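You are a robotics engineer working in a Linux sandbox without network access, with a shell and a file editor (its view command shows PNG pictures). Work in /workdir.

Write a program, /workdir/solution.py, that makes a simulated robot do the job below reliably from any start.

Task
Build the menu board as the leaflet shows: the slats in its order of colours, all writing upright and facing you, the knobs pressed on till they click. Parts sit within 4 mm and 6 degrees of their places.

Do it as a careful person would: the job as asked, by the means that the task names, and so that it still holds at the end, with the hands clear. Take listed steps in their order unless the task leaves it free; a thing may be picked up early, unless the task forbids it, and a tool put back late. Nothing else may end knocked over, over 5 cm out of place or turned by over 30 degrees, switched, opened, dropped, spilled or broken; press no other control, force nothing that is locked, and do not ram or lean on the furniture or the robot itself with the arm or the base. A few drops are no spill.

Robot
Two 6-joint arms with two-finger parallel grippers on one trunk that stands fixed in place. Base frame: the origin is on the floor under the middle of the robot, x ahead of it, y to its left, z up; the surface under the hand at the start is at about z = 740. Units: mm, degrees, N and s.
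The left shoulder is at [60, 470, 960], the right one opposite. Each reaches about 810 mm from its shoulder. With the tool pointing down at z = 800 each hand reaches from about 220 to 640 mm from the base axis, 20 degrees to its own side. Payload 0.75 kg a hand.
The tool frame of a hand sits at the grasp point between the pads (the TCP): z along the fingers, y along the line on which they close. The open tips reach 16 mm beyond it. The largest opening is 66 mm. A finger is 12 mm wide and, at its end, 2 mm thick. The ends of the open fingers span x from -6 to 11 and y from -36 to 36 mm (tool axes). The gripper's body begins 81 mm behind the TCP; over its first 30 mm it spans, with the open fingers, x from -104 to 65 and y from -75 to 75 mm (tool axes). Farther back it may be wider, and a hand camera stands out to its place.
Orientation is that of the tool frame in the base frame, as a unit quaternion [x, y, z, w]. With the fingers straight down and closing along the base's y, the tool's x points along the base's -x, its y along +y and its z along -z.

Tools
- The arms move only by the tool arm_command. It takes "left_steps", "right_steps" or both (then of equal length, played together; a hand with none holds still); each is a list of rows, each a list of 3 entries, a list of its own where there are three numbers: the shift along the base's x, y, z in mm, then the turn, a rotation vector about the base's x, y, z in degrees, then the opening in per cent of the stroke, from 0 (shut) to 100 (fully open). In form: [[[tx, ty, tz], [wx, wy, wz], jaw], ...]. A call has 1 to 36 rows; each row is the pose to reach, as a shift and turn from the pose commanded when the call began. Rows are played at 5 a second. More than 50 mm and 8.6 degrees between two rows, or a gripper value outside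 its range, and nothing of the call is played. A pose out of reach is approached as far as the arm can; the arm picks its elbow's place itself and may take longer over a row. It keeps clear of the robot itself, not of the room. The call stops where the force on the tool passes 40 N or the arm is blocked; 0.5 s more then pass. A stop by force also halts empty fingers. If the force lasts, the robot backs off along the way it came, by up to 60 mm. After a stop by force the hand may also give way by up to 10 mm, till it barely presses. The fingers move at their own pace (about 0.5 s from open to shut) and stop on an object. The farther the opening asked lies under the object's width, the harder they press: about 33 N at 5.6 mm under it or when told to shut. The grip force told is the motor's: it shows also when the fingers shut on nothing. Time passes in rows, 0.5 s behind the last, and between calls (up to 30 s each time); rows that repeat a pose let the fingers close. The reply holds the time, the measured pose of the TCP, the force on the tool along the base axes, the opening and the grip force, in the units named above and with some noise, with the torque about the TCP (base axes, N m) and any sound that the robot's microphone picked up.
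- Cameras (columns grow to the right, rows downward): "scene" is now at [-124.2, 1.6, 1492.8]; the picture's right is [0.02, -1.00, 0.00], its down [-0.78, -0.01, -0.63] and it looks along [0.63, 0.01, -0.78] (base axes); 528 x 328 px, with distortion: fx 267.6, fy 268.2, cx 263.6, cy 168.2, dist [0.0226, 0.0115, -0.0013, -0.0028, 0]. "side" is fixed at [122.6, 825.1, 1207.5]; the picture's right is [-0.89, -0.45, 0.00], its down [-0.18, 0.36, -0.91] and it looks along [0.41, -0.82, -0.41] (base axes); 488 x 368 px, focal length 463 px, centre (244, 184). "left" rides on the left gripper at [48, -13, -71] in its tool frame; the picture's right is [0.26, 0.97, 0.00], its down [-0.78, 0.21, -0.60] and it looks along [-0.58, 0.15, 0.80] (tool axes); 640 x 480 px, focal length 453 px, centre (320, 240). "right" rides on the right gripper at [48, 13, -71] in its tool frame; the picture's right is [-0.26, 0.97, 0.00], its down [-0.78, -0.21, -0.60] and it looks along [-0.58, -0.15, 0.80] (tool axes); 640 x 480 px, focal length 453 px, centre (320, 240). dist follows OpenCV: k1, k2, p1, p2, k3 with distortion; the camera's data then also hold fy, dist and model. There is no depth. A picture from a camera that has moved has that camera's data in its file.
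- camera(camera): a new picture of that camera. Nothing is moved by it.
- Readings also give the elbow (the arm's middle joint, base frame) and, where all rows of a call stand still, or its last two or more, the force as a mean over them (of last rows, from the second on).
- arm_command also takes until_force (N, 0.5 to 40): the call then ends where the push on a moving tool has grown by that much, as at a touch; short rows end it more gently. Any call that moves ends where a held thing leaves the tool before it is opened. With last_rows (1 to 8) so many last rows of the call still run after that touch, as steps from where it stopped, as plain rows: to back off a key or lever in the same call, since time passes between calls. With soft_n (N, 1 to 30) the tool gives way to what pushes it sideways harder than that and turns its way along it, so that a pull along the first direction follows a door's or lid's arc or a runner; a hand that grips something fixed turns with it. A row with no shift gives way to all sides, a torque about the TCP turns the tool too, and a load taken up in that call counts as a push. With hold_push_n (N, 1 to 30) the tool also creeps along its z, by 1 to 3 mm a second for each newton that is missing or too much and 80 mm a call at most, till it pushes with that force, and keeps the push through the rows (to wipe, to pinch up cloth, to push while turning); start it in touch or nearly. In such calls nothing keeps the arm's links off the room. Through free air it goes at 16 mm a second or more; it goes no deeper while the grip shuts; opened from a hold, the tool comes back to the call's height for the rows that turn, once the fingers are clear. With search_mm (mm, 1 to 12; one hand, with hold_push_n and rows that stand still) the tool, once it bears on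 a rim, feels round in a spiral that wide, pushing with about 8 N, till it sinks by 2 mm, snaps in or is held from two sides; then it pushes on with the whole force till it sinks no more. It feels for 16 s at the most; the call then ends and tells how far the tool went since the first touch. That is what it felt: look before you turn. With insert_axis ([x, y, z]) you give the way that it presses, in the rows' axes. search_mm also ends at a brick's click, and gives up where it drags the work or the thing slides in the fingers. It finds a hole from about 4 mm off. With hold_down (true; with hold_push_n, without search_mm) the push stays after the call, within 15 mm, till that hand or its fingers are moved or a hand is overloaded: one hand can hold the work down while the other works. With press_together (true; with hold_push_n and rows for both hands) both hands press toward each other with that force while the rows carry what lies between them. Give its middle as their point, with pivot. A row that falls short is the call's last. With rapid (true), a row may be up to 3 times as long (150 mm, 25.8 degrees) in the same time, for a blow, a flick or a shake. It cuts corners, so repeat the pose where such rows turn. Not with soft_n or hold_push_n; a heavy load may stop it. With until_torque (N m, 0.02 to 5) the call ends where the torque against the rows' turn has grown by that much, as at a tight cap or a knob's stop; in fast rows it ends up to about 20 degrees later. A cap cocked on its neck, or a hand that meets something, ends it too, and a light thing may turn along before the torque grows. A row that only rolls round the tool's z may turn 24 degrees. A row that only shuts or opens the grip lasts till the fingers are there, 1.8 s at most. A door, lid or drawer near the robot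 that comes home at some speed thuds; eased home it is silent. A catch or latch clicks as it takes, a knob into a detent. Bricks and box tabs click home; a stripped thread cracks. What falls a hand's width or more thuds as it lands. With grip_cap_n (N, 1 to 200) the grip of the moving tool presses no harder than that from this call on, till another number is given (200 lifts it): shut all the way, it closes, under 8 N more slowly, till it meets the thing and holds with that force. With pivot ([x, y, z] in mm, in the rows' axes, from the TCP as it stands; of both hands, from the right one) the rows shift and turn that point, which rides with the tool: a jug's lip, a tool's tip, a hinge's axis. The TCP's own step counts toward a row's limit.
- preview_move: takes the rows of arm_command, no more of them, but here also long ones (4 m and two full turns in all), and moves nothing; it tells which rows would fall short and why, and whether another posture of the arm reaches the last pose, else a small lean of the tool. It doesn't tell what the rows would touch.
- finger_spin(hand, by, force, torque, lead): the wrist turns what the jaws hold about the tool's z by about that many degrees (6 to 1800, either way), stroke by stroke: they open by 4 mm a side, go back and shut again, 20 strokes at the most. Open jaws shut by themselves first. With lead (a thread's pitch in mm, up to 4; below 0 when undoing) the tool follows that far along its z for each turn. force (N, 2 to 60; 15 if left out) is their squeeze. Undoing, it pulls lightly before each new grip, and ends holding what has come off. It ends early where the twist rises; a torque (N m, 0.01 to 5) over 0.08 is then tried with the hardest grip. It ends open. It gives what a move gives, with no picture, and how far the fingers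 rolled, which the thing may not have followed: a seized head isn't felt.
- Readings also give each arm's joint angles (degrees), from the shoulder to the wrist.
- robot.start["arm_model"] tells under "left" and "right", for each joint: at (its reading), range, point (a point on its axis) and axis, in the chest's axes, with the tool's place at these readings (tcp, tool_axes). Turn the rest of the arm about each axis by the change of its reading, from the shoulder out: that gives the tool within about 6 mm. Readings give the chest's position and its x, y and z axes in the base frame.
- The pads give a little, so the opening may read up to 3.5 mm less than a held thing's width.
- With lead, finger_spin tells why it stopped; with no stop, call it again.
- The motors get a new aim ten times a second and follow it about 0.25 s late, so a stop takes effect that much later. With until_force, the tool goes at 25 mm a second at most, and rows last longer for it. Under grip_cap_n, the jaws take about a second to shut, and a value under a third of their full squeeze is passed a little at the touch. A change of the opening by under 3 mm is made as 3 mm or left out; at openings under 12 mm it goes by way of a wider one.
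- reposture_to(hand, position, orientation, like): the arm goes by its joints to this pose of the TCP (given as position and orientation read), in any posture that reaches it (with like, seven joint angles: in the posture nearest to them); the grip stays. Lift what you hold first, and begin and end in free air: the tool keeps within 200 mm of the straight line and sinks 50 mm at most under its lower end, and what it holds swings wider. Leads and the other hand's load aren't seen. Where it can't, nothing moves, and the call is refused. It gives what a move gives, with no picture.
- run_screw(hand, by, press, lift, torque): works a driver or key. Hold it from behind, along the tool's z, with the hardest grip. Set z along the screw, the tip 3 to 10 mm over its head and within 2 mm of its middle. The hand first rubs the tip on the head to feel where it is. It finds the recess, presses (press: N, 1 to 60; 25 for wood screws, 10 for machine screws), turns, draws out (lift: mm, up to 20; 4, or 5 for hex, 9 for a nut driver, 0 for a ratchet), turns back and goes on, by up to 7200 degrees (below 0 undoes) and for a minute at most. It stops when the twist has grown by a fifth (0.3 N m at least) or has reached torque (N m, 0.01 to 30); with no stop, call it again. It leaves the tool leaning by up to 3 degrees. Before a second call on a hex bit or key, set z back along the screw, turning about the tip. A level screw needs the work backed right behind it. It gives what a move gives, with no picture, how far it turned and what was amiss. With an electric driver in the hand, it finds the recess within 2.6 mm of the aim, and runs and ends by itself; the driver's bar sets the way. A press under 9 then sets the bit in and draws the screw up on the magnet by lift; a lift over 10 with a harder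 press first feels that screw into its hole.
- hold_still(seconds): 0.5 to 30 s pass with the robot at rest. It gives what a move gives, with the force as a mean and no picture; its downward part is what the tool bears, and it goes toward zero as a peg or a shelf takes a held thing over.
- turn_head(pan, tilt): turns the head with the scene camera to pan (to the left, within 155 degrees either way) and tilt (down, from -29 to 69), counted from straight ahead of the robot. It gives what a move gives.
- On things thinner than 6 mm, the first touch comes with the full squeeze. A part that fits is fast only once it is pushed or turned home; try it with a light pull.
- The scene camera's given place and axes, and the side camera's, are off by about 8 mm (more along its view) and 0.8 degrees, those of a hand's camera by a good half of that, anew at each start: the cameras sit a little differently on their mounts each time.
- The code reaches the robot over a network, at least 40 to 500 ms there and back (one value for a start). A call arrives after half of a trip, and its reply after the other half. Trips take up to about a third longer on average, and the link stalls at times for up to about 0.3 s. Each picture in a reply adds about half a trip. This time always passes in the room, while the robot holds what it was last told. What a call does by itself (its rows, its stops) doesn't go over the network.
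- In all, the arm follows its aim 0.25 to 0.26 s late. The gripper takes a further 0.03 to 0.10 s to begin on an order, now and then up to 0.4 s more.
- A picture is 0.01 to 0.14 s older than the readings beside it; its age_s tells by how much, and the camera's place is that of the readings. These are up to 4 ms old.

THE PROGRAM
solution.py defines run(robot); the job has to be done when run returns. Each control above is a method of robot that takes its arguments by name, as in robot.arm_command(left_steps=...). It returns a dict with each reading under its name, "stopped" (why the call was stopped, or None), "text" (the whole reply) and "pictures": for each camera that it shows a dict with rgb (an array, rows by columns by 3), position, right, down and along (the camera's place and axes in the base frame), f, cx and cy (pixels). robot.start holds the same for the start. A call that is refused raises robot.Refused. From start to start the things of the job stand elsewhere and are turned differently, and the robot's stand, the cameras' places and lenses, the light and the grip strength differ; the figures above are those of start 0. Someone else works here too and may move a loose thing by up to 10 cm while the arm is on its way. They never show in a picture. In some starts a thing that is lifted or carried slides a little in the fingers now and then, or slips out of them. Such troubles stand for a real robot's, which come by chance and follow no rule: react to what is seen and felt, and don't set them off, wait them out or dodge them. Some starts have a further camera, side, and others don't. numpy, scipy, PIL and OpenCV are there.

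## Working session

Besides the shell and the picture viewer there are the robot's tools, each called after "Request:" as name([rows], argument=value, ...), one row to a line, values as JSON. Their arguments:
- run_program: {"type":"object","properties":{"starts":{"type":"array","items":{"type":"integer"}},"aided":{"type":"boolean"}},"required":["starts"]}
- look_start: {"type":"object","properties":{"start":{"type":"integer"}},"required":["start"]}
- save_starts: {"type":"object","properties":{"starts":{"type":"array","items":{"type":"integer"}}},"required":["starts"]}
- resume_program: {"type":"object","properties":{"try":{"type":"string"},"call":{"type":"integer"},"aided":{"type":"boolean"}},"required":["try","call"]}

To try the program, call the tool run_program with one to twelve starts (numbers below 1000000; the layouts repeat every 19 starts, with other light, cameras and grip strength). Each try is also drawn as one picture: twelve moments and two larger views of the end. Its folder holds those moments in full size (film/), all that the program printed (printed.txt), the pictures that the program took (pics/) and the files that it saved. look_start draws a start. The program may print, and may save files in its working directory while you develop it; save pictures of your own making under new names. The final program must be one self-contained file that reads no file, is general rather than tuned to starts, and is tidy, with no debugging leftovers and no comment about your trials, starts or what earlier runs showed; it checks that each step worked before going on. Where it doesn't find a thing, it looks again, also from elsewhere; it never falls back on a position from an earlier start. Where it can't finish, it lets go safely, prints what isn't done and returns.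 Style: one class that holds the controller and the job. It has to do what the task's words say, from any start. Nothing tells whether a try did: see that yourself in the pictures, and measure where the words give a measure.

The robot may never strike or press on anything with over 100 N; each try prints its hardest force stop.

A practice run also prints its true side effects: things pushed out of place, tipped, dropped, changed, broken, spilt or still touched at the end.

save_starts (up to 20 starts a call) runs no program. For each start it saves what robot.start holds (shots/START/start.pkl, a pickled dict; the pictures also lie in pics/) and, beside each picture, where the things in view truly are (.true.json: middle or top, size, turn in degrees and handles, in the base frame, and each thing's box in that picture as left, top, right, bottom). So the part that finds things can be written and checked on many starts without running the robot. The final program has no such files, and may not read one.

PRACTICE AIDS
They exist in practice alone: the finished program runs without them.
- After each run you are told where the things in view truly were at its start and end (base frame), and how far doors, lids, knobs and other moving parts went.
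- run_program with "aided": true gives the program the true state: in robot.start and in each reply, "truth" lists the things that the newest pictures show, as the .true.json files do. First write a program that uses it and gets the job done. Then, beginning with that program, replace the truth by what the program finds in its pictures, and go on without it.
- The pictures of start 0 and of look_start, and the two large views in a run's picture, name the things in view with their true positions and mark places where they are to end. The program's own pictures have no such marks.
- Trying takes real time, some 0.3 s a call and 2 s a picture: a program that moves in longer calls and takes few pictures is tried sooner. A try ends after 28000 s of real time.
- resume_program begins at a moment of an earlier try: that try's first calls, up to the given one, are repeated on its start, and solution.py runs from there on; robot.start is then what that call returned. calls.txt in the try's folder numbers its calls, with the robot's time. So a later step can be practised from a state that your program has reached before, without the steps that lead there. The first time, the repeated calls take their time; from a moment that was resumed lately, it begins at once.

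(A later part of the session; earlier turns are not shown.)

```bash
cd /workdir; cat src/b_est.py src/c_find.py
```

```text
class MenuBoard:
    """The controller and the job."""

    def __init__(self, robot):
        self.robot = robot
        self.reading, self.heard = robot.start, ""
        self.x, self.P = np.zeros(0), np.zeros((0, 0))
        self.things, self.greys = [], {"scene": [], "left": [], "right": []}
        self.random = np.random.default_rng(0)
        self.scene = self.node("scene", None, np.eye(4), spread((6, 6, 12), 0.8))
        self.left, self.right = self.hands = [self.make_hand(name) for name in ("left", "right")]
        self.make_things()
        self.order = self.front = None
        self.fitted, self.pressed, self.setbacks = [], {}, 0

    # ------------------------------------------------------------ estimates

    def node(self, kind, parent, pose, sigma, **more):
        """A frame that rides on `parent`, with its own errors among the filter's unknowns."""
        n = len(self.x)
        self.x, self.P = np.pad(self.x, (0, len(sigma))), np.pad(self.P, (0, len(sigma)))
        node = Record(kind=kind, parent=parent, pose=pose, slot=slice(n, len(self.x)), **more)
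        self.loosen(node, sigma)
        return node

    def make_hand(self, name):
        shoulder = np.add(self.reading["chest position"], self.reading["arm_model"][name]["point"][1])
        hand = Record(name=name, shoulder=frame(shoulder), side=1 if name == "right" else -1, load=None, plan=None, visited=[], jaw=100.0)
        hand.base = self.node("base", None, hand.shoulder, spread(5, (0.5, 0.5, 0.1)))
        joint_errors = np.r_[np.array([1.2, 1.2, 1.5, 3, 3, 3, 0.1, 2, 2, 4, 4, 1]) * DEG, 1.5, 1.5]
        hand.arm = self.node("arm", hand.base, None, joint_errors, hand=hand)
        hand.tool = self.node("tool", hand.arm, np.eye(4), self.WANDER, solids=[], hand=hand)
        mount = inv(self.read_pose(hand)) @ camera_frame(self.reading["pictures"][name])
        hand.camera = self.node("camera", hand.tool, mount, spread((4.5, 4.5, 7), 0.5))
        hand.command, hand.way = self.read_pose(hand), np.zeros(6)
        hand.drag = np.array([[0, -0.3, -0.5, 0, 0, 0], [0.25, 0.6, 0.45, 0.12, 0.1, 0.3], [0, -1, -0.3, -0.5, -0.5, 0]]).T * DEG
        hand.drag_doubt = np.array([np.diag(np.square([0.6, 0.12, 1.0]))] * 6)
        hand.q, hand.gap = self.read_joints(hand), self.reading[name + "_finger_gap"]
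        return hand

    WANDER = spread(0.6, 0.13)

    def loosen(self, node, sigma, about=None):
        """Adds doubt along and about the node's own axes, or those of the frame `about` in the room."""
        A = np.diag(sigma) if about is None else adjoint(inv(self.where(node)) @ about) * sigma
        self.P[node.slot, node.slot] += A @ A.T

    def attach(self, thing, parent, pose, sigma):
        """From now on the thing rides on `parent` (None: the room) at `pose`."""
        thing.parent, thing.pose = parent, pose
        self.x[thing.slot] = self.P[thing.slot] = self.P[:, thing.slot] = 0
        self.loosen(thing, sigma)

    def add(self, kind, parent, pose, sigma, paint=None):
        return self.node(kind, parent, pose, sigma, solids=shape(kind, paint), paint=paint, sure=False)

    def locate(self, node, x):
        """The node's frame in the room, and its twist per unknown."""
        if node is None:
            return np.eye(4), np.zeros((6, len(x)))
        T, J = self.locate(node.parent, x)
        error = x[node.slot]
        if node.kind == "arm":
            q = node.hand.q[None]
            levers = weight_levers(q + error[:6])[0]
            tool, points, axes = (value[0] for value in forward(q + error[:6] + error[6:12] * levers, error[12:]))
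            twists = np.c_[np.cross(points, axes), axes]
            lengths = np.c_[np.diff(points[1:4], axis=0) / FOREARM, np.zeros((2, 3))]
            J[:, node.slot] = adjoint(T) @ np.vstack([twists, twists * levers[:, None], lengths]).T
            return T @ tool, J
        T = T @ node.pose
        J[:, node.slot] = adjoint(T @ frame(error[:3]))
        return T @ frame(error[:3], rot(error[3:])), J

    def where(self, node):
        return self.locate(node, self.x)[0]

    def doubt(self, thing, other):
        """The largest standard deviation, in mm, of the thing's corners against another node."""
        (T, J), (_, K) = self.locate(thing, self.x), self.locate(other, self.x)
        corners = apply(T, corners_of(thing.solids))
        motion = np.concatenate([np.broadcast_to(np.eye(3), (len(corners), 3, 3)), np.cross(corners[:, None], np.eye(3))], 2)
        return np.sqrt(np.einsum("nij,jk,nik->ni", motion, (J - K) @ self.P @ (J - K).T, motion).max())

    def read_pose(self, hand):
        return frame(self.reading[hand.name + "_position"], Rotation.from_quat(self.reading[hand.name + "_orientation"]).as_matrix())

    def read_joints(self, hand):
        return inverse(inv(hand.shoulder) @ self.read_pose(hand)[None])[0]

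    def moved_to(self, hand, q):
        """Takes new joint readings. What the arm's model leaves unexplained fades with the way gone."""
        keep = np.exp(-0.02 - np.linalg.norm((q - hand.q) / (np.array([15, 15, 15, 40, 40, 40]) * DEG)))
        slot = hand.tool.slot
        self.x[slot] *= keep
        self.P[slot] *= keep
        self.P[:, slot] *= keep
        self.loosen(hand.tool, self.WANDER * np.sqrt(1 - keep ** 2))
        hand.q = q

    # ------------------------------------------------------------ seeing

    def picture(self, hand=None):
        """A new picture from a hand's camera or, with no hand, from the head's."""
        name = hand.name if hand else "scene"
        if hand:
            self.take_reading(self.robot.hold_still(seconds=0.5))
            hand.tool.solids = finger_shapes(hand.gap)
        data = self.robot.camera(camera=name)["pictures"][name]
        if not hand:
            self.scene.pose = camera_frame(data)
        camera = hand.camera if hand else self.scene
        view = Record(hand=hand, camera=camera, T=self.where(camera), size=data["rgb"].shape[1::-1], rgb=data["rgb"].astype(np.float32),
                      f=np.array([data["f"], data.get("fy", data["f"])]), centre=np.array([data["cx"], data["cy"]]) - 0.5, dist=data.get("dist"),
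                      spacing=6 if hand else 2.5, fingers=[hand.tool] if hand else [], matched={})
        self.greys[name].append(colour_cast(view))
        view.maps = paint_maps(view.rgb, np.median([grey for grey in self.greys[name] if np.isfinite(grey).all()] or [(0, 0)], axis=0))
        return view

    def expected_edges(self, view, things, x):
        """The outline points that these things should show, each in its thing's frame."""
        view.T = self.locate(view.camera, x)[0]
        everything = self.things + view.fingers
        frames = [self.locate(thing, x)[0] for thing in everything]
        placed = [(body, T) for thing, T in zip(everything, frames) for body in thing.solids]
        owners = np.array([k for k, thing in enumerate(everything) for _ in thing.solids], int)
        wanted = np.array([things.index(thing) if thing in things else -1 for thing in everything], int)
        edges = outline(view, placed, view.spacing)
        owner = owners[edges.solid]
        edges.owner = wanted[owner]
        edges.local = np.einsum("nj,nji->ni", edges.points - np.array(frames)[owner, :3, 3], np.array(frames)[owner, :3, :3])
        return some(edges, (edges.owner >= 0) & ~self.hidden_by_robot(view, edges.points))

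    def hidden_by_robot(self, view, points):
        balls = [self.arm_balls(hand, hand.q[None])[0] for hand in self.hands if hand is not view.hand]
        eye = view.T[:3, 3]
        stand = cast(eye, points - eye, [(self.STAND, np.eye(4))])[0] < 1
        return stand | behind_balls(eye, points, np.vstack(balls) + (0, 0, 0, 2.5), 150)

    def predict(self, view, things, edges, x):
        """The outline points' pixels, and how they move per unknown, (n, 2, unknowns)."""
        view.T, camera = self.locate(view.camera, x)
        px, motion = np.zeros((len(edges.owner), 2)), np.zeros((len(edges.owner), 2, len(x)))
        for k in np.unique(edges.owner):
            T, J = self.locate(things[k], x)
            points = apply(T, edges.local[edges.owner == k])
            px[edges.owner == k], motion[edges.owner == k] = project(view, points)[0], pixel_motion(view, points) @ (J - camera)
        return px, motion

    def line_up(self, view, things, edges):
        """A first guess for the unknowns: the best contrast on a grid along the three most doubtful directions."""
        edges = some(edges, slice(None, None, len(edges.owner) // 120 + 1))
        px, motion = self.predict(view, things, edges, self.x)
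        A = np.einsum("ni,nij->nj", edges.normal, motion)
        power, modes = np.linalg.eigh(A @ self.P @ A.T)
        directions = self.P @ A.T @ modes[:, -3:] / np.sqrt(np.maximum(power[-3:], 1e-9))
        pixels = np.sqrt(np.maximum(power[-3:], 0) / len(A))
        step = max(view.spacing / 2, np.prod(6 * pixels + 1) ** (1 / 3) / 32)
        trials = np.array(list(itertools.product(*(np.linspace(-3, 3, 2 * int(3 * p / step) + 1) * (3 * p > step) for p in pixels))))
        trials = trials[(trials ** 2).sum(1) < 14]
        moved = px.astype(np.float32) + (trials @ (motion @ directions).reshape(-1, 3).T).reshape(len(trials), -1, 2).astype(np.float32)
        score = contrast(view, edges, moved, 1.2 * step).mean(1) - 0.004 * (trials ** 2).sum(1)
        return self.x + directions @ trials[score.argmax()]

    def match(self, view, things):
        """Fits the things' outlines to the picture, and learns from those that then lie on their edges."""
        edges = self.expected_edges(view, things, self.x)
        if len(edges.owner) < 10:
            return
        x, trusted = self.line_up(view, things, edges), np.ones(len(things), bool)
        for stage, reach in enumerate((12, 9, 6, 4, 3, 3, 3)):
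            if stage in (0, 3):
                edges = self.expected_edges(view, things, x)
                if len(edges.owner) < 10:
                    return
            px, motion = self.predict(view, things, edges, x)
            A = np.einsum("ni,nij->nj", edges.normal, motion)
            noise = np.hypot(0.4, 0.15 * view.f[0] / edges.depth)
            reach = max(3, reach * view.spacing / 6)
            offset = edge_offsets(view, edges, px, np.minimum(reach, 3 + 3 * np.sqrt(((A @ self.P) * A).sum(1))))
            count = np.bincount(edges.owner, minlength=len(things))
            if stage == 5:
                good = np.bincount(edges.owner, np.abs(offset) < 0.3 + 2 * noise, len(things))
                trusted = (good >= 10) & (good >= 0.6 * count)
                view.matched.update({thing: (good[k], count[k], trusted[k]) for k, thing in enumerate(things)})
            use = ~np.isnan(offset) & trusted[edges.owner]
            A, share, scale = A[use], np.minimum(1, 30 / count[edges.owner[use]]), np.maximum(noise[use], (reach - 2) / 3)
            target = offset[use] + A @ (x - self.x)
            for _ in range(3):
                weight = share / scale ** 2 / (1 + ((target - A @ (x - self.x)) / (1.5 * scale)) ** 2)
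                P = np.linalg.solve(np.eye(len(x)) + self.P @ (A.T * weight) @ A, self.P)
                x = self.x + P @ (A.T @ (weight * target))
        self.x, self.P = x, (P + P.T) / 2
        view.T = self.where(view.camera)

    def saw(self, view, thing):
        return view.matched.get(thing, (0, 0, False))[2]

    def study(self, view):
        """Matches all things in the picture together, then singly those that didn't fit."""
        self.match(view, self.things)
        for thing in self.things:
            if view.matched.get(thing, (0, 11))[1] > 10 and not self.saw(view, thing):
                self.match(view, [thing])
        return view


    # ------------------------------------------------------------ finding

    def make_things(self):
        """Everything that the job needs. A thing joins self.things when it has been found."""
        def loose(kind):
            return self.add(kind, None, frame(TABLE * Z) @ turn(Z, -np.pi / 2) @ standing(kind), spread(0, 0), TINTED)
        self.leaflet, self.foot, self.rail = (loose(kind) for kind in ("leaflet", "foot", "rail"))
        self.knobs = [loose("knob") for _ in HOLES]
        self.racks = {kind: loose(kind + " rack") for kind in ("dish", "post", "price")}
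        self.posts = [self.add("post", self.racks["post"], frame((0, y, 99)), spread((1, 1, 0.1), (0.3, 0.3, 1.5))) for y in (-80, 0, 80)]
        self.slats = [self.add(kind, self.racks[kind], frame((0, y, 21)), spread((2, 0.7, 0.2), (0.7, 0.1, 0.5)), TINTED)
                      for kind in ("dish", "price") for y in SLOTS]
        self.unsearched = np.ones(len(self.PATCHES))

    def wanted(self):
        """The things on the table that the rest of the job needs."""
        racks = [rack for rack in self.racks.values() if len(self.group(rack)) > 1]
        return [self.leaflet] * (not self.order) + [thing for thing in (*racks, self.foot, self.rail, *self.knobs) if thing.parent is None]

    def group(self, thing):
        """The thing and what it holds."""
        return [thing] + [part for part in (*self.posts, *self.slats, self.rail, *self.knobs) if part.parent is thing]

    def forget(self, thing):
        for member in self.group(thing):
            self.things.remove(member)
            member.sure = False

    def placed(self, things):
        return [(body, T) for thing, T in zip(things, map(self.where, things)) for body in thing.solids]

    def shown(self, view, points, reach=1.0):
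        """Which points lie in the picture with nothing before them."""
        eye, shown = view.T[:3, 3], in_picture(view, *project(view, points))
        shown[shown] = cast(eye, points[shown] - eye, self.placed(self.things + view.fingers))[0] > reach
        shown[shown] = ~self.hidden_by_robot(view, points[shown])
        return shown

    def find(self, thing, view, spots):
        """Searches the picture for a thing that stands on one of these spots."""
        group, rest, small = self.group(thing), standing(thing.kind), thing.kind == "knob"
        placed = [(body, rest @ inv(self.where(thing)) @ T) for body, T in self.placed(group)]
        spots = spots[self.shown(view, spots + rest[:3, 3])]
        if len(spots):
            paint = pixels_at(view, cv2.dilate(view.maps[DARK if small else TINTED], np.ones((3 if small else int(3 * view.spacing),) * 2)), spots + rest[:3, 3])
            spots = spots[paint - (np.quantile(paint, 0.3) if small else 0) > 0.6]
        if not len(spots):
            return False
        swing = {"knob": 0, "leaflet": 30, "foot": 90, "rail": 90}.get(thing.kind, 60)
        turns = heading(self.where(thing)) + np.arange(-swing, swing + 1, 6) * DEG
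        scores, guesses = scan(view, placed, spots, turns, 6), [(0, None)]
        for _ in range(7):
            i, k = np.unravel_index(scores.argmax(), scores.shape)
            near, fine = spots[i] + grid(range(-8, 9, 2), range(-8, 9, 2), 0), turns[k] + np.arange(-4.5, -4 if small else 5, 1.5) * DEG
            score = scan(view, placed, near, fine, 2.5)
            T = frame(near[score.max(1).argmax()], rot(fine[score.max(0).argmax()] * Z))
            if self.shown(view, apply(T @ rest, [0 * Z]), 1.01).all():
                guesses.append((score.max(), T))
            scores[np.linalg.norm(spots - spots[i], axis=1) < 25] = -1
        score, T = max(guesses, key=lambda guess: guess[0])
        print("GUESS", thing.kind, np.sort(np.round([g[0] for g in guesses], 2))[::-1][:4], score and T[:2, 3], score and round(heading(T) / DEG))
        if score < (0.88 if small else 0.55):
            return False
        self.attach(thing, None, T @ rest, spread(0, 0))
        self.loosen(thing, spread((60, 60, 0.1), (0.05, 0.05, 0.1 if small else 12)), T)
        if thing is self.leaflet:
            self.loosen(thing, spread((0, 0, 3), (2, 0.3, 0)))
        self.things += group
        edges = self.expected_edges(view, group, self.x)
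        A = np.einsum("ni,nij->nj", edges.normal, self.predict(view, group, edges, self.x)[1])
        self.P = np.linalg.solve(np.eye(len(self.x)) + self.P @ A.T @ A * (view.spacing * len(A) + 1) ** -1 * 8, self.P)
        return True

    def tell_ends(self, thing, view):
        """Turns the estimate of the foot or the rail round if its middle hole shows on the other side."""
        T, top = self.where(thing), STANDS[thing.kind] + 0.1
        spots = [apply(T, grid((x - 2, x, x + 2), (-2, 0, 2), top)) for x in (HOLES[1], -HOLES[1])]
        if self.saw(view, thing) and self.shown(view, np.vstack(spots), 0.995).all():
            here, there = (pixels_at(view, view.maps[DARK], points).mean() for points in spots)
            if there > here + 0.4:
                half, slot = np.array([-1, -1, 1, -1, -1, 1]), thing.slot
                thing.pose = thing.pose @ turn(Z, np.pi)
                self.x[slot] *= half
                self.P[slot] *= half[:, None]
                self.P[:, slot] *= half
            return abs(there - here) > 0.4
        return False

    def colours_at(self, view, patches):
        """The slats' four colours in the order that best explains four patches of points, and its lead over the next best."""
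        strength = np.array([pixels_at(view, view.maps, points).sum(1) / max(len(points), 5) for points in patches])
        second, best = sorted((strength[range(4), order].sum(), order) for order in itertools.permutations(COLOURS))[-2:]
        return best[1], best[0] - second[0]

    def tell_colours(self, rack, view):
        slats = self.group(rack)[1:]
        patches = [apply(self.where(slat), np.linspace(-0.9, 0.9, 15)[:, None] * slat.solids[0].half * X + 14 * Z) for slat in slats]
        order, lead = self.colours_at(view, [points[self.shown(view, points, 0.97)] for points in patches])
        print("COLOURS", order, round(lead, 2))
        for thing, paint in zip([rack] + slats, (WOOD, *order)) if lead > 0.8 else ():
            thing.paint, thing.solids = paint, shape(thing.kind, paint)
        return lead > 0.8

    def read_leaflet(self, view):
        bands = [apply(self.where(self.leaflet), band) for band in BANDS]
        order, lead = self.colours_at(view, [points[self.shown(view, points, 0.98)] for points in bands])
        print("ORDER", order, round(lead, 2))
        self.order = order if lead > 0.7 else None
        return lead > 0.7

    def confirm(self, thing, view):
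        """Whether a hand's picture bears a find out, and shows what else has to be known of it."""
        if thing.kind == "post rack":
            for member in self.group(thing):
                member.sure = member.sure or self.saw(view, member)
            return all(member.sure for member in self.group(thing)[1:])
        if not self.saw(view, thing):
            return False
        if thing is self.leaflet:
            return self.read_leaflet(view)
        if thing.kind in ("foot", "rail") and len(self.group(thing)) == 1:
            return self.tell_ends(thing, view)
        return thing.kind not in ("dish rack", "price rack") or thing.paint == WOOD or self.tell_colours(thing, view)

    def landmarks(self, thing):
        """The points of a thing that a good view shows."""
        if thing is self.leaflet:
            return apply(self.where(thing), [*BANDS[0][::5], *BANDS[3][::5], (-90, -1, 0), (0, -1, 0), (90, -1, 0)])
        points = corners_of(thing.solids)[1::2]
        return apply(self.where(thing), np.vstack([points, [(x, 0, points[0, 2]) for x in (-45, 45)]]) if thing.kind in ("foot", "rail") else points)

    def view_of(self, points, distance, hands=None, margin=25, low=40):
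        """Brings a free hand's camera to where it sees the points, and studies its picture."""
        for hand in hands or sorted(self.hands, key=lambda hand: (bool(hand.load), np.linalg.norm(hand.shoulder[:3, 3] - points.mean(0)))):
            self.park(self.other(hand))
            for q in itertools.chain.from_iterable(self.viewpoints(hand, points, distance * k, margin, low)[:2] for k in (1, 1.4, 1.9)):
                try:
                    path = self.route(hand, q, margin)
                except Failed:
                    continue
                self.follow(hand, path[(len(path) - 1) % 3::3])
                hand.visited.append(q)
                view = self.picture(hand)
                if len(hand.visited) < 3:
                    self.match(view, view.fingers)
                return self.study(view)
        return self.study(self.picture())

    def take_in(self, view):
        """Looks in a picture for all that is missing, and confirms earlier finds."""
        for thing in self.wanted():
            if thing not in self.things and self.find(thing, view, self.SPOTS) and view.hand:
                self.match(view, self.group(thing))
            if thing in self.things and view.hand and not thing.sure:
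                thing.sure = self.confirm(thing, view)
        self.unsearched[self.shown(view, self.PATCHES)] *= 0.05 if view.hand else 0.2

    SPOTS, PATCHES = grid(range(170, 880, 6), range(-590, 560, 6)), grid(range(200, 720, 20), range(-560, 520, 20), TABLE + 13)

    def take_stock(self):
        """Looks on, from elsewhere each time, till every loose thing has been found and confirmed."""
        misses = collections.Counter()
        for _ in range(30):
            doubtful = next((thing for thing in self.wanted() if thing in self.things and not thing.sure), None)
            if doubtful:
                view = self.view_of(self.landmarks(doubtful), 170 if doubtful.kind == "knob" else 280)
                self.take_in(view)
                misses[doubtful] += 1
                if not doubtful.sure and misses[doubtful] % (1 if doubtful.kind == "knob" else 3) == 0:
                    self.forget(doubtful)
                    self.take_in(view)
            elif all(thing.sure for thing in self.wanted()):
                return
            else:
                near = cdist(self.PATCHES, self.PATCHES) < 110
                weight = self.unsearched * (self.room_at(self.PATCHES, self.things) > 8)
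                chosen = near[(near @ weight).argmax()]
                self.unsearched[chosen] *= 0.6
                self.take_in(self.view_of(self.PATCHES[chosen & (weight >= weight[chosen].mean())], 300, low=55))
        raise Failed("not found: " + ", ".join(thing.kind for thing in self.wanted() if not thing.sure))

    def review(self):
        """Checks from the head that things are still where they were, and finds those that aren't."""
        view = self.look()
        for thing in self.wanted():
            good, count, _ = np.sum([view.matched.get(member, (0, 0, 0)) for member in self.group(thing)], axis=0)
            if thing in self.things and count > (5 if thing in self.knobs else 20) and good < 0.3 * count:
                print("   GONE", thing.kind, good, count)
                self.forget(thing)
        self.unsearched[:] = 1
        self.take_in(view)
        self.take_stock()

    def survey(self):
        """Finds everything from the head, then views it with each hand from several sides, which also calibrates the arms."""
        for hand in self.hands:
            self.take_command(hand)
            self.match(self.picture(hand), [hand.tool])
        for hand in self.hands:
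            self.park(hand)
        self.take_in(self.picture())
        for hand in self.hands:
            for k in range(6):
                large = [thing for thing in (*self.racks.values(), self.foot, self.rail) if thing in self.things]
                large.sort(key=lambda thing: hand.side * self.where(thing)[1, 3])
                points = self.landmarks(large[k % min(len(large), 3)]) if large else self.PATCHES[self.PATCHES[:, 1] * hand.side < 0]
                self.take_in(self.view_of(points, 350 if k < 2 else 260, [hand], 30, 55 if k < 2 else 45))
        self.take_stock()
        self.front = min(apply(self.where(thing), corners_of(thing.solids))[:, 0].min() for thing in self.things)  # the table reaches at least this near
```

```bash
cd /workdir; cat src/d_move.py
```

```text
    # ------------------------------------------------------------ planning

    def other(self, hand):
        return self.left if hand is self.right else self.right

    def joints(self, hand, T):
        """The joint readings at which the tool truly is at the frames T."""
        error, wander = self.x[hand.arm.slot], self.x[hand.tool.slot]
        q = inverse(inv(self.where(hand.base)) @ T @ inv(frame(wander[:3], rot(wander[3:]))), error[12:])
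        true = q - error[:6] - error[6:12] * weight_levers(q)
        true[q[:, 2] < CROOK + 0.05, 2] = 0
        return true

    def arm_balls(self, hand, q, gap=None):
        """Balls round the gripper, the forearm and the upper arm, for joint readings (n, 6)."""
        error, base = self.x[hand.arm.slot], self.where(hand.base)
        tool, points, _ = forward(q + error[:6] + error[6:12] * weight_levers(q + error[:6]), error[12:])
        shoulder, elbow, wrist = np.moveaxis(apply(base, points[:, 1:4]), 1, 0)
        links = np.concatenate([np.linspace(shoulder, elbow, 6, axis=1), np.linspace(elbow, wrist, 9, axis=1)], 1)
        gripper = carried(base @ tool, gripper_balls(hand.gap if gap is None else gap, hand.side))
        return np.concatenate([gripper, np.pad(links, ((0, 0), (0, 0), (0, 1)), constant_values=42)], 1)

    def room_at(self, centres, things, radii=0.0):
        """How far (at most 60 mm) balls are from the nearest of the things."""
        gaps = np.full(len(centres), 60.0) + radii
        for thing in things:
            local, corners = apply(inv(self.where(thing)), centres), corners_of(thing.solids)
            near = np.flatnonzero(np.maximum(corners[0] - local, local - corners[-1]).max(1) < gaps)
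            for body in thing.solids if len(near) else ():
                outside = np.abs(local[near] - body.middle) - body.half
                gaps[near] = np.minimum(gaps[near], np.linalg.norm(np.maximum(outside, 0), axis=1) + np.minimum(outside.max(1), 0))
        return gaps - radii

    def clearance(self, hand, q, gap=None, ignore=(), laden=True, alone=False):
        """The room in mm (at most 60) that is left round the arm and its load, for joint readings (n, 6)."""
        balls = self.arm_balls(hand, q, gap)
        own = np.linalg.norm(balls[:, :-15, None, :3] - balls[:, None, -9:-2, :3], axis=-1) - balls[:, :-15, None, 3]
        room = np.where(own.min((1, 2)) < 32, -1.0, 60.0)
        if hand.load and laden:
            error = self.x[hand.arm.slot]
            tool = self.where(hand.base) @ forward(q + error[:6] + error[6:12] * weight_levers(q + error[:6]), error[12:])[0]
            balls = np.concatenate([carried(tool @ inv(self.where(hand.tool)) @ self.where(hand.load), thing_balls(hand.load.solids)), balls], 1)
        centres, radii = balls[:, :-15, :3], balls[0, :-15, 3]
        stand = (np.abs(centres - self.STAND.middle) - self.STAND.half).max(-1)
        blind = len(hand.visited) < 2 or any(post not in self.things for post in self.posts)  # then it keeps above the tallest part
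        room = np.minimum(room, (np.minimum(stand, np.minimum(centres[..., 2] - TABLE - 210 * blind, centres[..., 1] - self.WALL)) - radii).min(1))
        centres, radii = balls[..., :3].reshape(-1, 3), balls[..., 3].ravel()
        gaps = self.room_at(centres, [thing for thing in self.things if thing is not hand.load and thing not in ignore], radii)
        if not alone:
            theirs = self.arm_balls(self.other(hand), self.other(hand).q[None])[0]
            theirs, big = theirs[theirs[:, 3] > 7], radii > 7
            gaps[big] = np.minimum(gaps[big], (cdist(centres[big], theirs[:, :3]) - theirs[:, 3]).min(1) - radii[big] - 35)
        return np.minimum(room, gaps.reshape(len(q), -1).min(1))

    STAND, WALL = box((-300, 175), (-700, 700), (0, 840), PLAIN), -635.0

    def route(self, hand, goal, margin):
        """Joint readings on a free way to `goal`. Near its ends the way may be as narrow as they are."""
        ends = np.array([hand.q, goal])
        narrow = self.clearance(hand, ends) - 2
        if narrow[1] < -2:
            raise Failed(f"the {hand.name} arm has no room where it should go")

        def free(q):
            away = cdist(q * SWEEP, ends * SWEEP)
            least = np.maximum(narrow + 0.12 * away, np.minimum(narrow + 0.4 * away, 0)).min(1)
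            return (self.clearance(hand, q) >= np.minimum(least, margin)) & ((slack(q) > 0) | (away.min(1) < 60))

        def line(a, b):
            return np.linspace(a, b, int(np.linalg.norm((b - a) * SWEEP) / 16) + 2)

        if free(line(*ends)).all():
            return line(*ends)[1:]
        tools = hand.shoulder @ forward(ends)[0]
        for count in (60, 250):
            raised = [inverse(inv(hand.shoulder) @ frame(height * Z) @ tools) for height in (25, 50, 90, 150, 220)]
            scattered = ends[0] + self.random.uniform(-0.1, 1.1, (count, 1)) * (ends[1] - ends[0]) + self.random.normal(
                (0, -0.25, 0, 0, 0, 0), np.array([0.2, 0.25, 0.3, 0.25, 0.3, 0.3]) * (count / 60) ** 0.4, (count, 6))
            nodes = np.vstack(raised + [scattered])
            nodes = np.vstack([ends, nodes[free(nodes)]])
            cost, checked = cdist(nodes * SWEEP, nodes * SWEEP) ** 1.05 + 15, {}
            while len(checked) < 2 * count:
                distance, before = dijkstra(cost, indices=0, return_predecessors=True)
                if np.isinf(distance[1]):
                    break
                way = [1]
                while way[0]:
                    way.insert(0, before[way[0]])
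                for a, b in zip(way, way[1:]):
                    if (a, b) not in checked:
                        checked[a, b] = free(line(nodes[a], nodes[b])).all()
                    if not checked[a, b]:
                        cost[a, b] = cost[b, a] = 0
                        break
                else:
                    return np.vstack([line(nodes[a], nodes[b])[1:] for a, b in zip(way, way[1:])])
        raise Failed(f"the {hand.name} arm finds no free way")

    def viewpoints(self, hand, points, distance, margin, low):
        """Joint readings from which the hand's camera sees the points well, best first, unlike its last ones."""
        n = 5000
        bearing, rise = self.random.uniform(-np.pi, np.pi, n), np.arcsin(self.random.uniform(np.sin(low * DEG), 1, n))
        R = rot(np.outer(bearing, Z)) @ rot(np.outer(np.pi / 2 + rise, Y)) @ rot(np.outer(self.random.uniform(-np.pi, np.pi, n), Z))
        far = distance * self.random.uniform(0.9, 1.4, n)
        cameras = frame(points.mean(0) - far[:, None] * (R @ (0, -0.2, 0.98)), R)
        mount = inv(self.where(hand.tool)) @ self.where(hand.camera)
        q = self.joints(hand, cameras @ inv(mount))
        q, cameras, far = (value[slack(q) > 4 * DEG] for value in (q, cameras, far))
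        local = apply(inv(cameras), points)
        fingers = carried(inv(mount), gripper_balls(hand.gap, hand.side))
        shown = (np.abs(local[..., :2]) < local[..., 2:] * (0.64, 0.47)).all(-1) & ~behind_balls(0 * Z, local, fingers[fingers[:, 2] > 25] + (0, 0, 0, 1))
        cost = 0.5 * far / distance + np.linalg.norm((q - hand.q) * SWEEP, axis=1) / 4000
        for earlier in hand.visited[-5:]:
            cost += np.exp(-np.linalg.norm(q - earlier, axis=1) ** 2 / (45 * DEG) ** 2)
        best = np.argsort(cost - 2 * shown.mean(1))[:150]
        best = best[self.clearance(hand, q[best]) > margin][:50] if len(best) else best
        placed = self.placed(self.things)
        theirs = self.arm_balls(self.other(hand), self.other(hand).q[None])[0]
        for k in best:
            eye = cameras[k, :3, 3]
            shown[k] &= (cast(eye, points - eye, placed)[0] > 1 - 25 / far[k]) & ~behind_balls(eye, points, theirs, 100)
        return q[sorted((k for k in best if shown[k].any()), key=lambda k: cost[k] - 2 * shown[k].mean())]

    # ------------------------------------------------------------ moving

    def take_reading(self, reply):
        self.reading = reply
        self.heard += "".join(sound for sound in ("snap", "click") if sound in reply["text"])
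        for hand in self.hands:
            self.moved_to(hand, self.read_joints(hand))
            hand.gap = reply[hand.name + "_finger_gap"]

    def send(self, hand, frames, **options):
        """Plays commanded tool frames, one to a row."""
        rows = [hand.command]
        for T in frames:
            distance, angle = apart(rows[-1], T)
            rows += list(between(rows[-1], T, np.linspace(0, 1, int(max(distance / 45, angle / (8 * DEG))) + 2)[1:]))
        for first in range(1, len(rows), 36):
            steps = [[(T - hand.command)[:3, 3].tolist(), (rotvec(T[:3, :3] @ hand.command[:3, :3].T) / DEG).tolist(), hand.jaw] for T in rows[first:first + 36]]
            self.take_reading(self.robot.arm_command(**{hand.name + "_steps": steps}, **options))
            hand.command = rows[first + len(steps) - 1]
            if self.reading["stopped"]:
                hand.command = self.read_pose(hand)
                raise Failed(f"the {hand.name} arm was stopped: {self.reading['stopped']}")

    def take_command(self, hand):
        """Draws the hand up and in a little by a move to a stated pose, so that its commanded pose is known."""
        hand.command = now = self.read_pose(hand)
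        inward = (hand.shoulder - now)[:3, 3] * (1, 1, 0)
        for share in (0, 0.04, 0.1):
            T = frame(20 * Z + share * inward) @ now
            with contextlib.suppress(self.robot.Refused):
                self.take_reading(self.robot.reposture_to(hand=hand.name, position=T[:3, 3].tolist(), like=list(self.reading[hand.name + "_joint angles"]),
                                                          orientation=Rotation.from_matrix(T[:3, :3]).as_quat().tolist()))
                hand.command = T
                return

    def drag_terms(self, q, way):
        """Each joint trails its command by an offset, by friction against its way, and by its sag."""
        return np.stack([np.ones(6), way, weight_levers(q[None])[0]], 1)

    def follow(self, hand, path, learn=True):
        """Moves through the joint readings `path`, commanding each joint ahead by what it trails."""
        commands, last, driven = [], hand.q, np.zeros(6, bool)
        for q in path:
            moving = np.abs(q - last) > 0.07 * DEG
            hand.way, last, driven = np.where(moving, np.sign(q - last), hand.way), np.where(moving, q, last), driven | moving
            commands.append(last + (self.drag_terms(q, hand.way) * hand.drag).sum(1))
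        self.send(hand, hand.shoulder @ forward(np.array(commands + commands[-1:]))[0])
        for j, terms in enumerate(self.drag_terms(hand.q, hand.way) if learn else ()):
            doubt = hand.drag_doubt[j]
            doubt += np.diag(np.square([0.05, 0.02, 0.02]))
            gain = doubt @ terms / (terms @ doubt @ terms + (0.15 if driven[j] else 0.4) ** 2)
            hand.drag[j] += gain * np.clip(last[j] - hand.q[j], -2 * DEG, 2 * DEG)
            doubt -= np.outer(gain, terms @ doubt)

    def inch(self, hand, point, shift, yaw=0.0):
        """Shifts a point that rides on the tool a little, by the elbow and the wrist alone, which move the finest."""
        _, points, axes = (value[0] for value in forward(hand.q[None] + self.x[hand.arm.slot][:6]))
        motion = np.c_[np.cross(axes, point - apply(self.where(hand.base), points)), axes[:, 2]]
        change = np.r_[0, 0, np.linalg.solve(motion[2:].T, np.r_[shift, yaw])]
        way = np.where(np.abs(change) > 0.04 * DEG, np.sign(change), hand.way) * (0, 0, 1, 1, 1, 1)
        q = inverse(inv(hand.shoulder) @ hand.command[None]) + change + (way - hand.way) * hand.drag[:, 1] * (1, 1, 0.7, 0.7, 0.7, 0.7)
        hand.way = way
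        self.send(hand, hand.shoulder @ forward(q)[0])

    def travel(self, hand, goal, margin=22):
        path = self.route(hand, goal, margin)
        self.follow(hand, path[(len(path) - 1) % 3::3])

    def glide(self, hand, T, step=12, **options):
        """Moves the tool straight to where it truly is at T."""
        now = self.where(hand.tool)
        distance, angle = apart(now, T)
        path = self.joints(hand, between(now, T, np.linspace(0, 1, int(max(distance, 200 * angle) / step) + 2)[1:]))
        if slack(path).min() < -3 * DEG:
            raise Failed(f"the {hand.name} arm can't reach")
        self.follow(hand, path, **options)

    def set_gap(self, hand, gap, **options):
        hand.jaw = float(np.clip(gap / 0.66, 0, 100))
        self.send(hand, [hand.command] * 4, **options)
```

```bash
cd /workdir; cat src/f_foot.py src/z_run.py
```

```text
    # ------------------------------------------------------------ the foot

    FLOOR = grid(range(0, 1000, 5), range(-700, 700, 5), TABLE + 10)
    FOOTPRINT = grid(np.linspace(-150, 150, 16), np.linspace(-45, 45, 6), 0)

    @staticmethod
    def least(room, points):
        """The least value of a map over FLOOR under each stack of points."""
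        cells = ((points[..., :2] - (0, -700)) / 5).round().astype(int).clip(0, (199, 279))
        return room.reshape(200, 280)[cells[..., 0], cells[..., 1]].min(-1)

    def drags(self):
        """Yields ways to drag the foot to where it faces the robot, cheapest first, as lists of steps."""
        T, small = self.where(self.foot), [self.rail, *self.knobs]
        fixed = np.minimum(self.room_at(self.FLOOR, [thing for thing in self.things if thing not in (self.foot, *small)]), self.FLOOR[:, 0] - 180)
        maps = [fixed] + [self.room_at(self.FLOOR, [thing]) for thing in small]
        margins = [min(14, self.least(room, apply(T, self.FOOTPRINT)) - 1) for room in maps]
        pinches = [Record(hand=hand, end=end, grip=pads @ frame(np.negative(TIPS)), cost=9 + 2 * (pads[2, 2] > -0.999))
                   for hand in self.hands for end in (-1, 1) for pads in fan((140.35 * end, 0, 6.5), (90, -90), (-8, 0, 8))]
        waves, seen = collections.defaultdict(dict), set()

        def queue(cost, before, pose, pinch):
            key = (pose[0] // 20, pose[1] // 20, round(pose[2] / (2.5 * DEG)) % 144, pinch)
            if key not in seen:
                waves[cost].setdefault(key, Record(pose=pose, pinch=pinch, before=before, swept=before.swept if before else (), paid=False))
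        queue(0, None, (T[0, 3], T[1, 3], heading(T)), None)
        while waves:
            cost = min(waves)
            wave = collections.defaultdict(list)
            for key, step in waves.pop(cost).items():
                if key not in seen:
                    wave[step.pinch].append((key, step))
            for key, step in wave.pop("site", ()):
                seen.add(key)
                way = [step.before]
                while way[0].before:
                    way.insert(0, way[0].before)
                yield way
            for key, step in wave.pop(None, ()):
                seen.add(key)
                x, y, yaw = step.pose
                if abs(wrap(yaw + np.pi / 2)) < 3.5 * DEG and x > self.front + 10:
                    queue(cost + 1 + int(((x - 385) / (14 if x > 385 else 22)) ** 2 + (y / 20) ** 2), step, step.pose, "site")
                for pinch in pinches:
                    queue(cost + pinch.cost, step, step.pose, pinch)
            for pinch, members in wave.items():
                seen.update(key for key, _ in members)
                poses, before = (np.array(values) for values in zip(*((step.pose, step.before.pose) for _, step in members)))
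                frames = on_table(*poses.T, 15)
                points = np.concatenate([apply(frames, self.FOOTPRINT), apply(on_table(*(poses + before).T / 2, 15), self.FOOTPRINT)], 1)
                blocked = np.array([self.least(room, points) < margin for room, margin in zip(maps, margins)])
                q = self.joints(pinch.hand, frames @ pinch.grip)
                leap = np.abs(q - self.joints(pinch.hand, on_table(*before.T, 15) @ pinch.grip)).max(1)
                free = np.flatnonzero(~blocked[0] & (slack(q) > 5 * DEG) & (leap < 1) & (poses[:, 0] > self.front))
                for i in free[self.clearance(pinch.hand, q[free], 27, [self.foot, *small], alone=True) > 9] if len(free) else ():
                    step = members[i][1]
                    hit = tuple(thing for thing, touched in zip(small, blocked[1:, i]) if touched and thing not in step.swept)
                    step.swept, then, yaw = step.swept + hit, cost + 1 + 12 * len(hit), step.pose[2]
                    spins = [round(yaw / (15 * DEG) + way) * 15 * DEG - yaw for way in (-0.6, 0.6)]
                    for drive, spin in ((-25, 0), (25, 0), (0, spins[0]), (0, spins[1])):
                        queue(then, step, wheeled(step.pose, pinch.end, drive, spin), pinch)
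                    queue(then, step, step.pose, None)

    def track_foot(self, hand, held):
        """Looks where the pinched foot has got to."""
        T = self.where(hand.tool) @ inv(held)
        self.attach(self.foot, None, on_table(T[0, 3], T[1, 3], heading(T), 15), spread(0, 0))
        self.loosen(self.foot, spread((2, 2, 0.5), (0.3, 0.3, 3)), self.where(self.foot) @ frame(held[:3, 3]))
        if not self.saw(self.look(hand), self.foot) or hand.gap < 14:
            self.foot.sure = False
            raise Failed("the foot doesn't follow the hand")

    def drag(self, way):
        """Pinches the wall between the foot's end and its hole, and goes along the way as far as this pinch does."""
        pinch = way[1].pinch
        hand, poses = pinch.hand, [step.pose for step in itertools.takewhile(lambda step: step.pinch, way[2:])]
        self.park(self.other(hand))
        self.close_on(hand, self.foot, pinch.grip, 19.3, 27)
        held = inv(self.where(self.foot)) @ self.where(hand.tool)

        def go(poses):
            tools = np.concatenate([self.where(hand.tool)[None], on_table(*np.transpose(poses), 15) @ held])
            self.follow(hand, self.joints(hand, np.vstack([between(a, b, np.arange(1, 7) / 6) for a, b in zip(tools, tools[1:])])), learn=False)
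            self.track_foot(hand, held)
            print("   drag", np.array(poses[-1]) / (1, 1, DEG), show(self.where(self.foot)), self.reading[hand.name + "_ft_force"])
        for first in range(0, len(poses), 4):
            go(poses[first:first + 4])
        aim = poses[-1]
        for _ in range(3):
            miss = wrap(poses[-1][2] - heading(self.where(self.foot)))
            if 1.4 * DEG < abs(miss) < 12 * DEG:
                aim = wheeled(aim, pinch.end, 0, miss)
                go([aim])
        self.glide(hand, self.where(self.foot) @ held, learn=False)
        self.set_gap(hand, 27)
        self.rise(hand, 50)
        self.lay_flat(self.foot)
        self.sight(self.foot, hand)

    # ------------------------------------------------------------ the job

    def steps(self):
        """For each part in the leaflet's order: the things that will do, and the frames on the foot that they may take."""
        steps = [(self.posts, frame((x, 0, 88)) @ turn(Z, (0, np.pi))) for x in HOLES]
        for (level, paint), (kind, x) in itertools.product(enumerate(self.order), (("dish", -39.5), ("price", 84.5))):
            steps.append(([slat for slat in self.slats if (slat.kind, slat.paint) == (kind, paint)], frame([(x, 0, 31 + 32 * level)])))
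        return steps + [([self.rail], frame([(0, 0, 157)]))] + [(self.knobs, frame((x, 0, 183)) @ turn(Z, np.arange(8) * np.pi / 4)) for x in HOLES]

    def way_to_fit(self, things, places, spare=3.5):
        """The best plan, or None, to fit one of these things."""
        entry = RIM[things[0].kind] - BOTTOM[things[0].kind] - places[0, 2, 3]
        plans = (self.way_to_move(thing, self.foot, places, entry, spare) for thing in things if thing.parent is not self.foot)
        return min(filter(None, plans), key=lambda plan: plan.cost, default=None)

    @contextlib.contextmanager
    def in_thought(self):
        """What is rearranged within this is put back afterwards."""
        x, P, places = self.x.copy(), self.P.copy(), [(thing, thing.parent, thing.pose) for thing in self.things]
        try:
            yield
        finally:
            self.x, self.P = x, P
            for thing, parent, pose in places:
                thing.parent, thing.pose = parent, pose

    def rehearse(self, site, only=None):
        """The parts that couldn't be fitted with the foot at `site`; with `only`, no other part is tried."""
        stuck = []
        with self.in_thought():
            self.attach(self.foot, None, on_table(*site, 15), spread(0, 0))
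            for things, places in self.steps()[len(self.fitted):]:
                if only in things:
                    return [] if self.way_to_fit([only], places) else [only]
                plan = None if only else self.way_to_fit(things, places)
                thing = plan.thing if plan else next(thing for thing in things if thing.parent is not self.foot)
                stuck += [] if plan else [thing]
                self.attach(thing, self.foot, places[0], spread(0, 0))
        return stuck

    def way_to_clear(self, thing, way):
        """A plan, or None, to lay a part off the foot's way, on a spot from which it can be fitted later."""
        x, y = self.FLOOR.T[:2]
        room = np.minimum(self.room_at(self.FLOOR, [other for other in self.things if other is not thing]), np.minimum(x - self.front, 520 - np.abs(y)) + 18)
        with self.in_thought():
            for step in way:
                self.attach(self.foot, None, on_table(*step.pose, 15), spread(0, 0))
                room = np.minimum(room, self.room_at(self.FLOOR, [self.foot]) - 10)
        long = thing is self.rail
        spots = np.array(list(itertools.product(range(230, 620, 15), range(-510, 511, 15), np.arange(0, 360, 15 if long else 360) * DEG)))
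        frames = on_table(*spots.T, STANDS[thing.kind])
        room = self.least(room, apply(frames, grid(range(-140, 141, 20), (-14, 14), 0) if long else grid((-11, 11), (-11, 11), 0)))
        reach = cdist(spots[:, :2], [hand.shoulder[:2, 3] for hand in self.hands]).min(1)
        far = np.linalg.norm(spots[:, :2] - self.where(thing)[:2, 3], axis=1)
        cost = np.where(room > 16, np.abs(reach - 400) / 8 + far / 30 - np.minimum(room, 45), np.inf)
        for _ in range(60):
            k = cost.argmin()
            if np.isinf(cost[k]):
                break
            cost[(np.linalg.norm(spots[:, :2] - spots[k, :2], axis=1) < 40) & (np.abs(wrap(spots[:, 2] - spots[k, 2])) < 20 * DEG)] = np.inf
            plan = self.way_to_move(thing, None, frames[k] @ turn(Z, np.arange(1 if long else 8) * np.pi / 4), 0, 2)
            with self.in_thought():
                self.attach(thing, None, frames[k], spread(0, 0))
                if plan and not self.rehearse(way[-1].pose, thing):
                    return plan
        return None

    def next_move(self):
        """What brings the foot nearer to a site where the board can be built: an action with its plan, or None once it is there."""
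        for way in itertools.islice(self.drags(), 25):
            stuck = self.rehearse(way[-1].pose)
            in_way = list(dict.fromkeys([*way[-1].swept, *stuck]))
            print("  way", len(way), np.array(way[-1].pose) / (1, 1, DEG), "strokes", sum(not s.pinch for s in way) - 1, [t.kind for t in way[-1].swept], [t.kind for t in stuck])
            if not in_way:
                return (self.drag, way) if len(way) > 1 else None
            if all(thing.kind in ("rail", "knob") for thing in in_way):
                plan = next(filter(None, (self.way_to_clear(thing, way) for thing in in_way)), None)
                if plan:
                    return self.carry, plan
        raise Failed("no site for the foot")

    def begin_next(self):
        """Moves the foot, or what is in its way, till it faces the robot; after that, fits the next part."""
        self.review()
        move = None if self.fitted else self.next_move()
        if not move:
            things, places = self.steps()[len(self.fitted)]
            move = self.carry, self.way_to_fit(things, places, 1)
            if not move[1]:
                raise Failed(f"no way to fit the {things[0].kind}")
        move[0](move[1])

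    def advance(self):
        """Does the next thing that the job needs."""
        laden = next((hand for hand in self.hands if hand.load), None)
        unchecked = next((thing for thing in self.group(self.foot)[1:] if thing not in self.fitted), None)
        knob = next((thing for thing in self.fitted if thing in self.knobs and thing not in self.pressed), None)
        if self.front is None:
            self.survey()
        elif laden and self.setbacks % 3 == 0:
            return self.put_back(laden)
        elif laden:
            self.carry(laden.plan)
        elif unchecked:
            self.check_fit(unchecked)
        elif knob:
            self.pressed[knob] = bool(self.heard) or self.press(knob)
        else:
            self.begin_next()
        self.setbacks = 0

    def back_off(self, hand):
        """Gets a hand up and away after a failed step; a part that it has lost is looked for where it came from."""
        thing = hand.load
        if thing and not self.grips(hand, hand.plan.width):
            hand.load = None
            self.attach(thing, *hand.plan.home, spread((3, 3, 0.1), (0.3, 0.3, 2)))
            thing.sure = (thing.parent or thing).sure = False
        if not hand.load and hand.jaw == 0 and hand.gap > 3:
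            self.set_gap(hand, hand.gap + 8)
        if self.clearance(hand, hand.q[None], alone=True)[0] < 25:
            self.rise(hand, 40)
        self.take_command(hand)

    def recover(self):
        """Gets the hands clear after a failed step, and looks at everything anew."""
        for step in (self.back_off, self.park):
            for hand in self.hands:
                step(hand)
        self.review()

    def attempt(self, step, *arguments):
        """Runs a step, and tells whether it worked."""
        try:
            step(*arguments)
        except (Failed, self.robot.Refused) as trouble:
            print("Trouble:", trouble)
            self.setbacks += 1
            return False
        return True

    def build(self):
        """Works through the job, leaves the hands empty and clear, and says how far it got."""
        worked = True
        for _ in range(110):
            if len(self.pressed) < len(HOLES) and self.setbacks < 8:
                worked = (worked or self.attempt(self.recover)) and self.attempt(self.advance)
        for hand in self.hands:
            if hand.load and not self.attempt(self.put_back, hand) and hand.load:
                self.attempt(self.set_down, hand)
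            if not self.attempt(self.park, hand) and self.attempt(self.back_off, hand):
                self.attempt(self.park, hand)
        missing = collections.Counter(part.kind for part in (*self.posts, *self.slats, self.rail, *self.knobs) if part not in self.fitted)
        undone = [f"{count} x {kind} not fitted" for kind, count in missing.items()] + ["a knob has not clicked"] * list(self.pressed.values()).count(False)
        print("Not done: " + "; ".join(undone) if undone else "The menu board is built.")


def run(robot):
    MenuBoard(robot).build()
```

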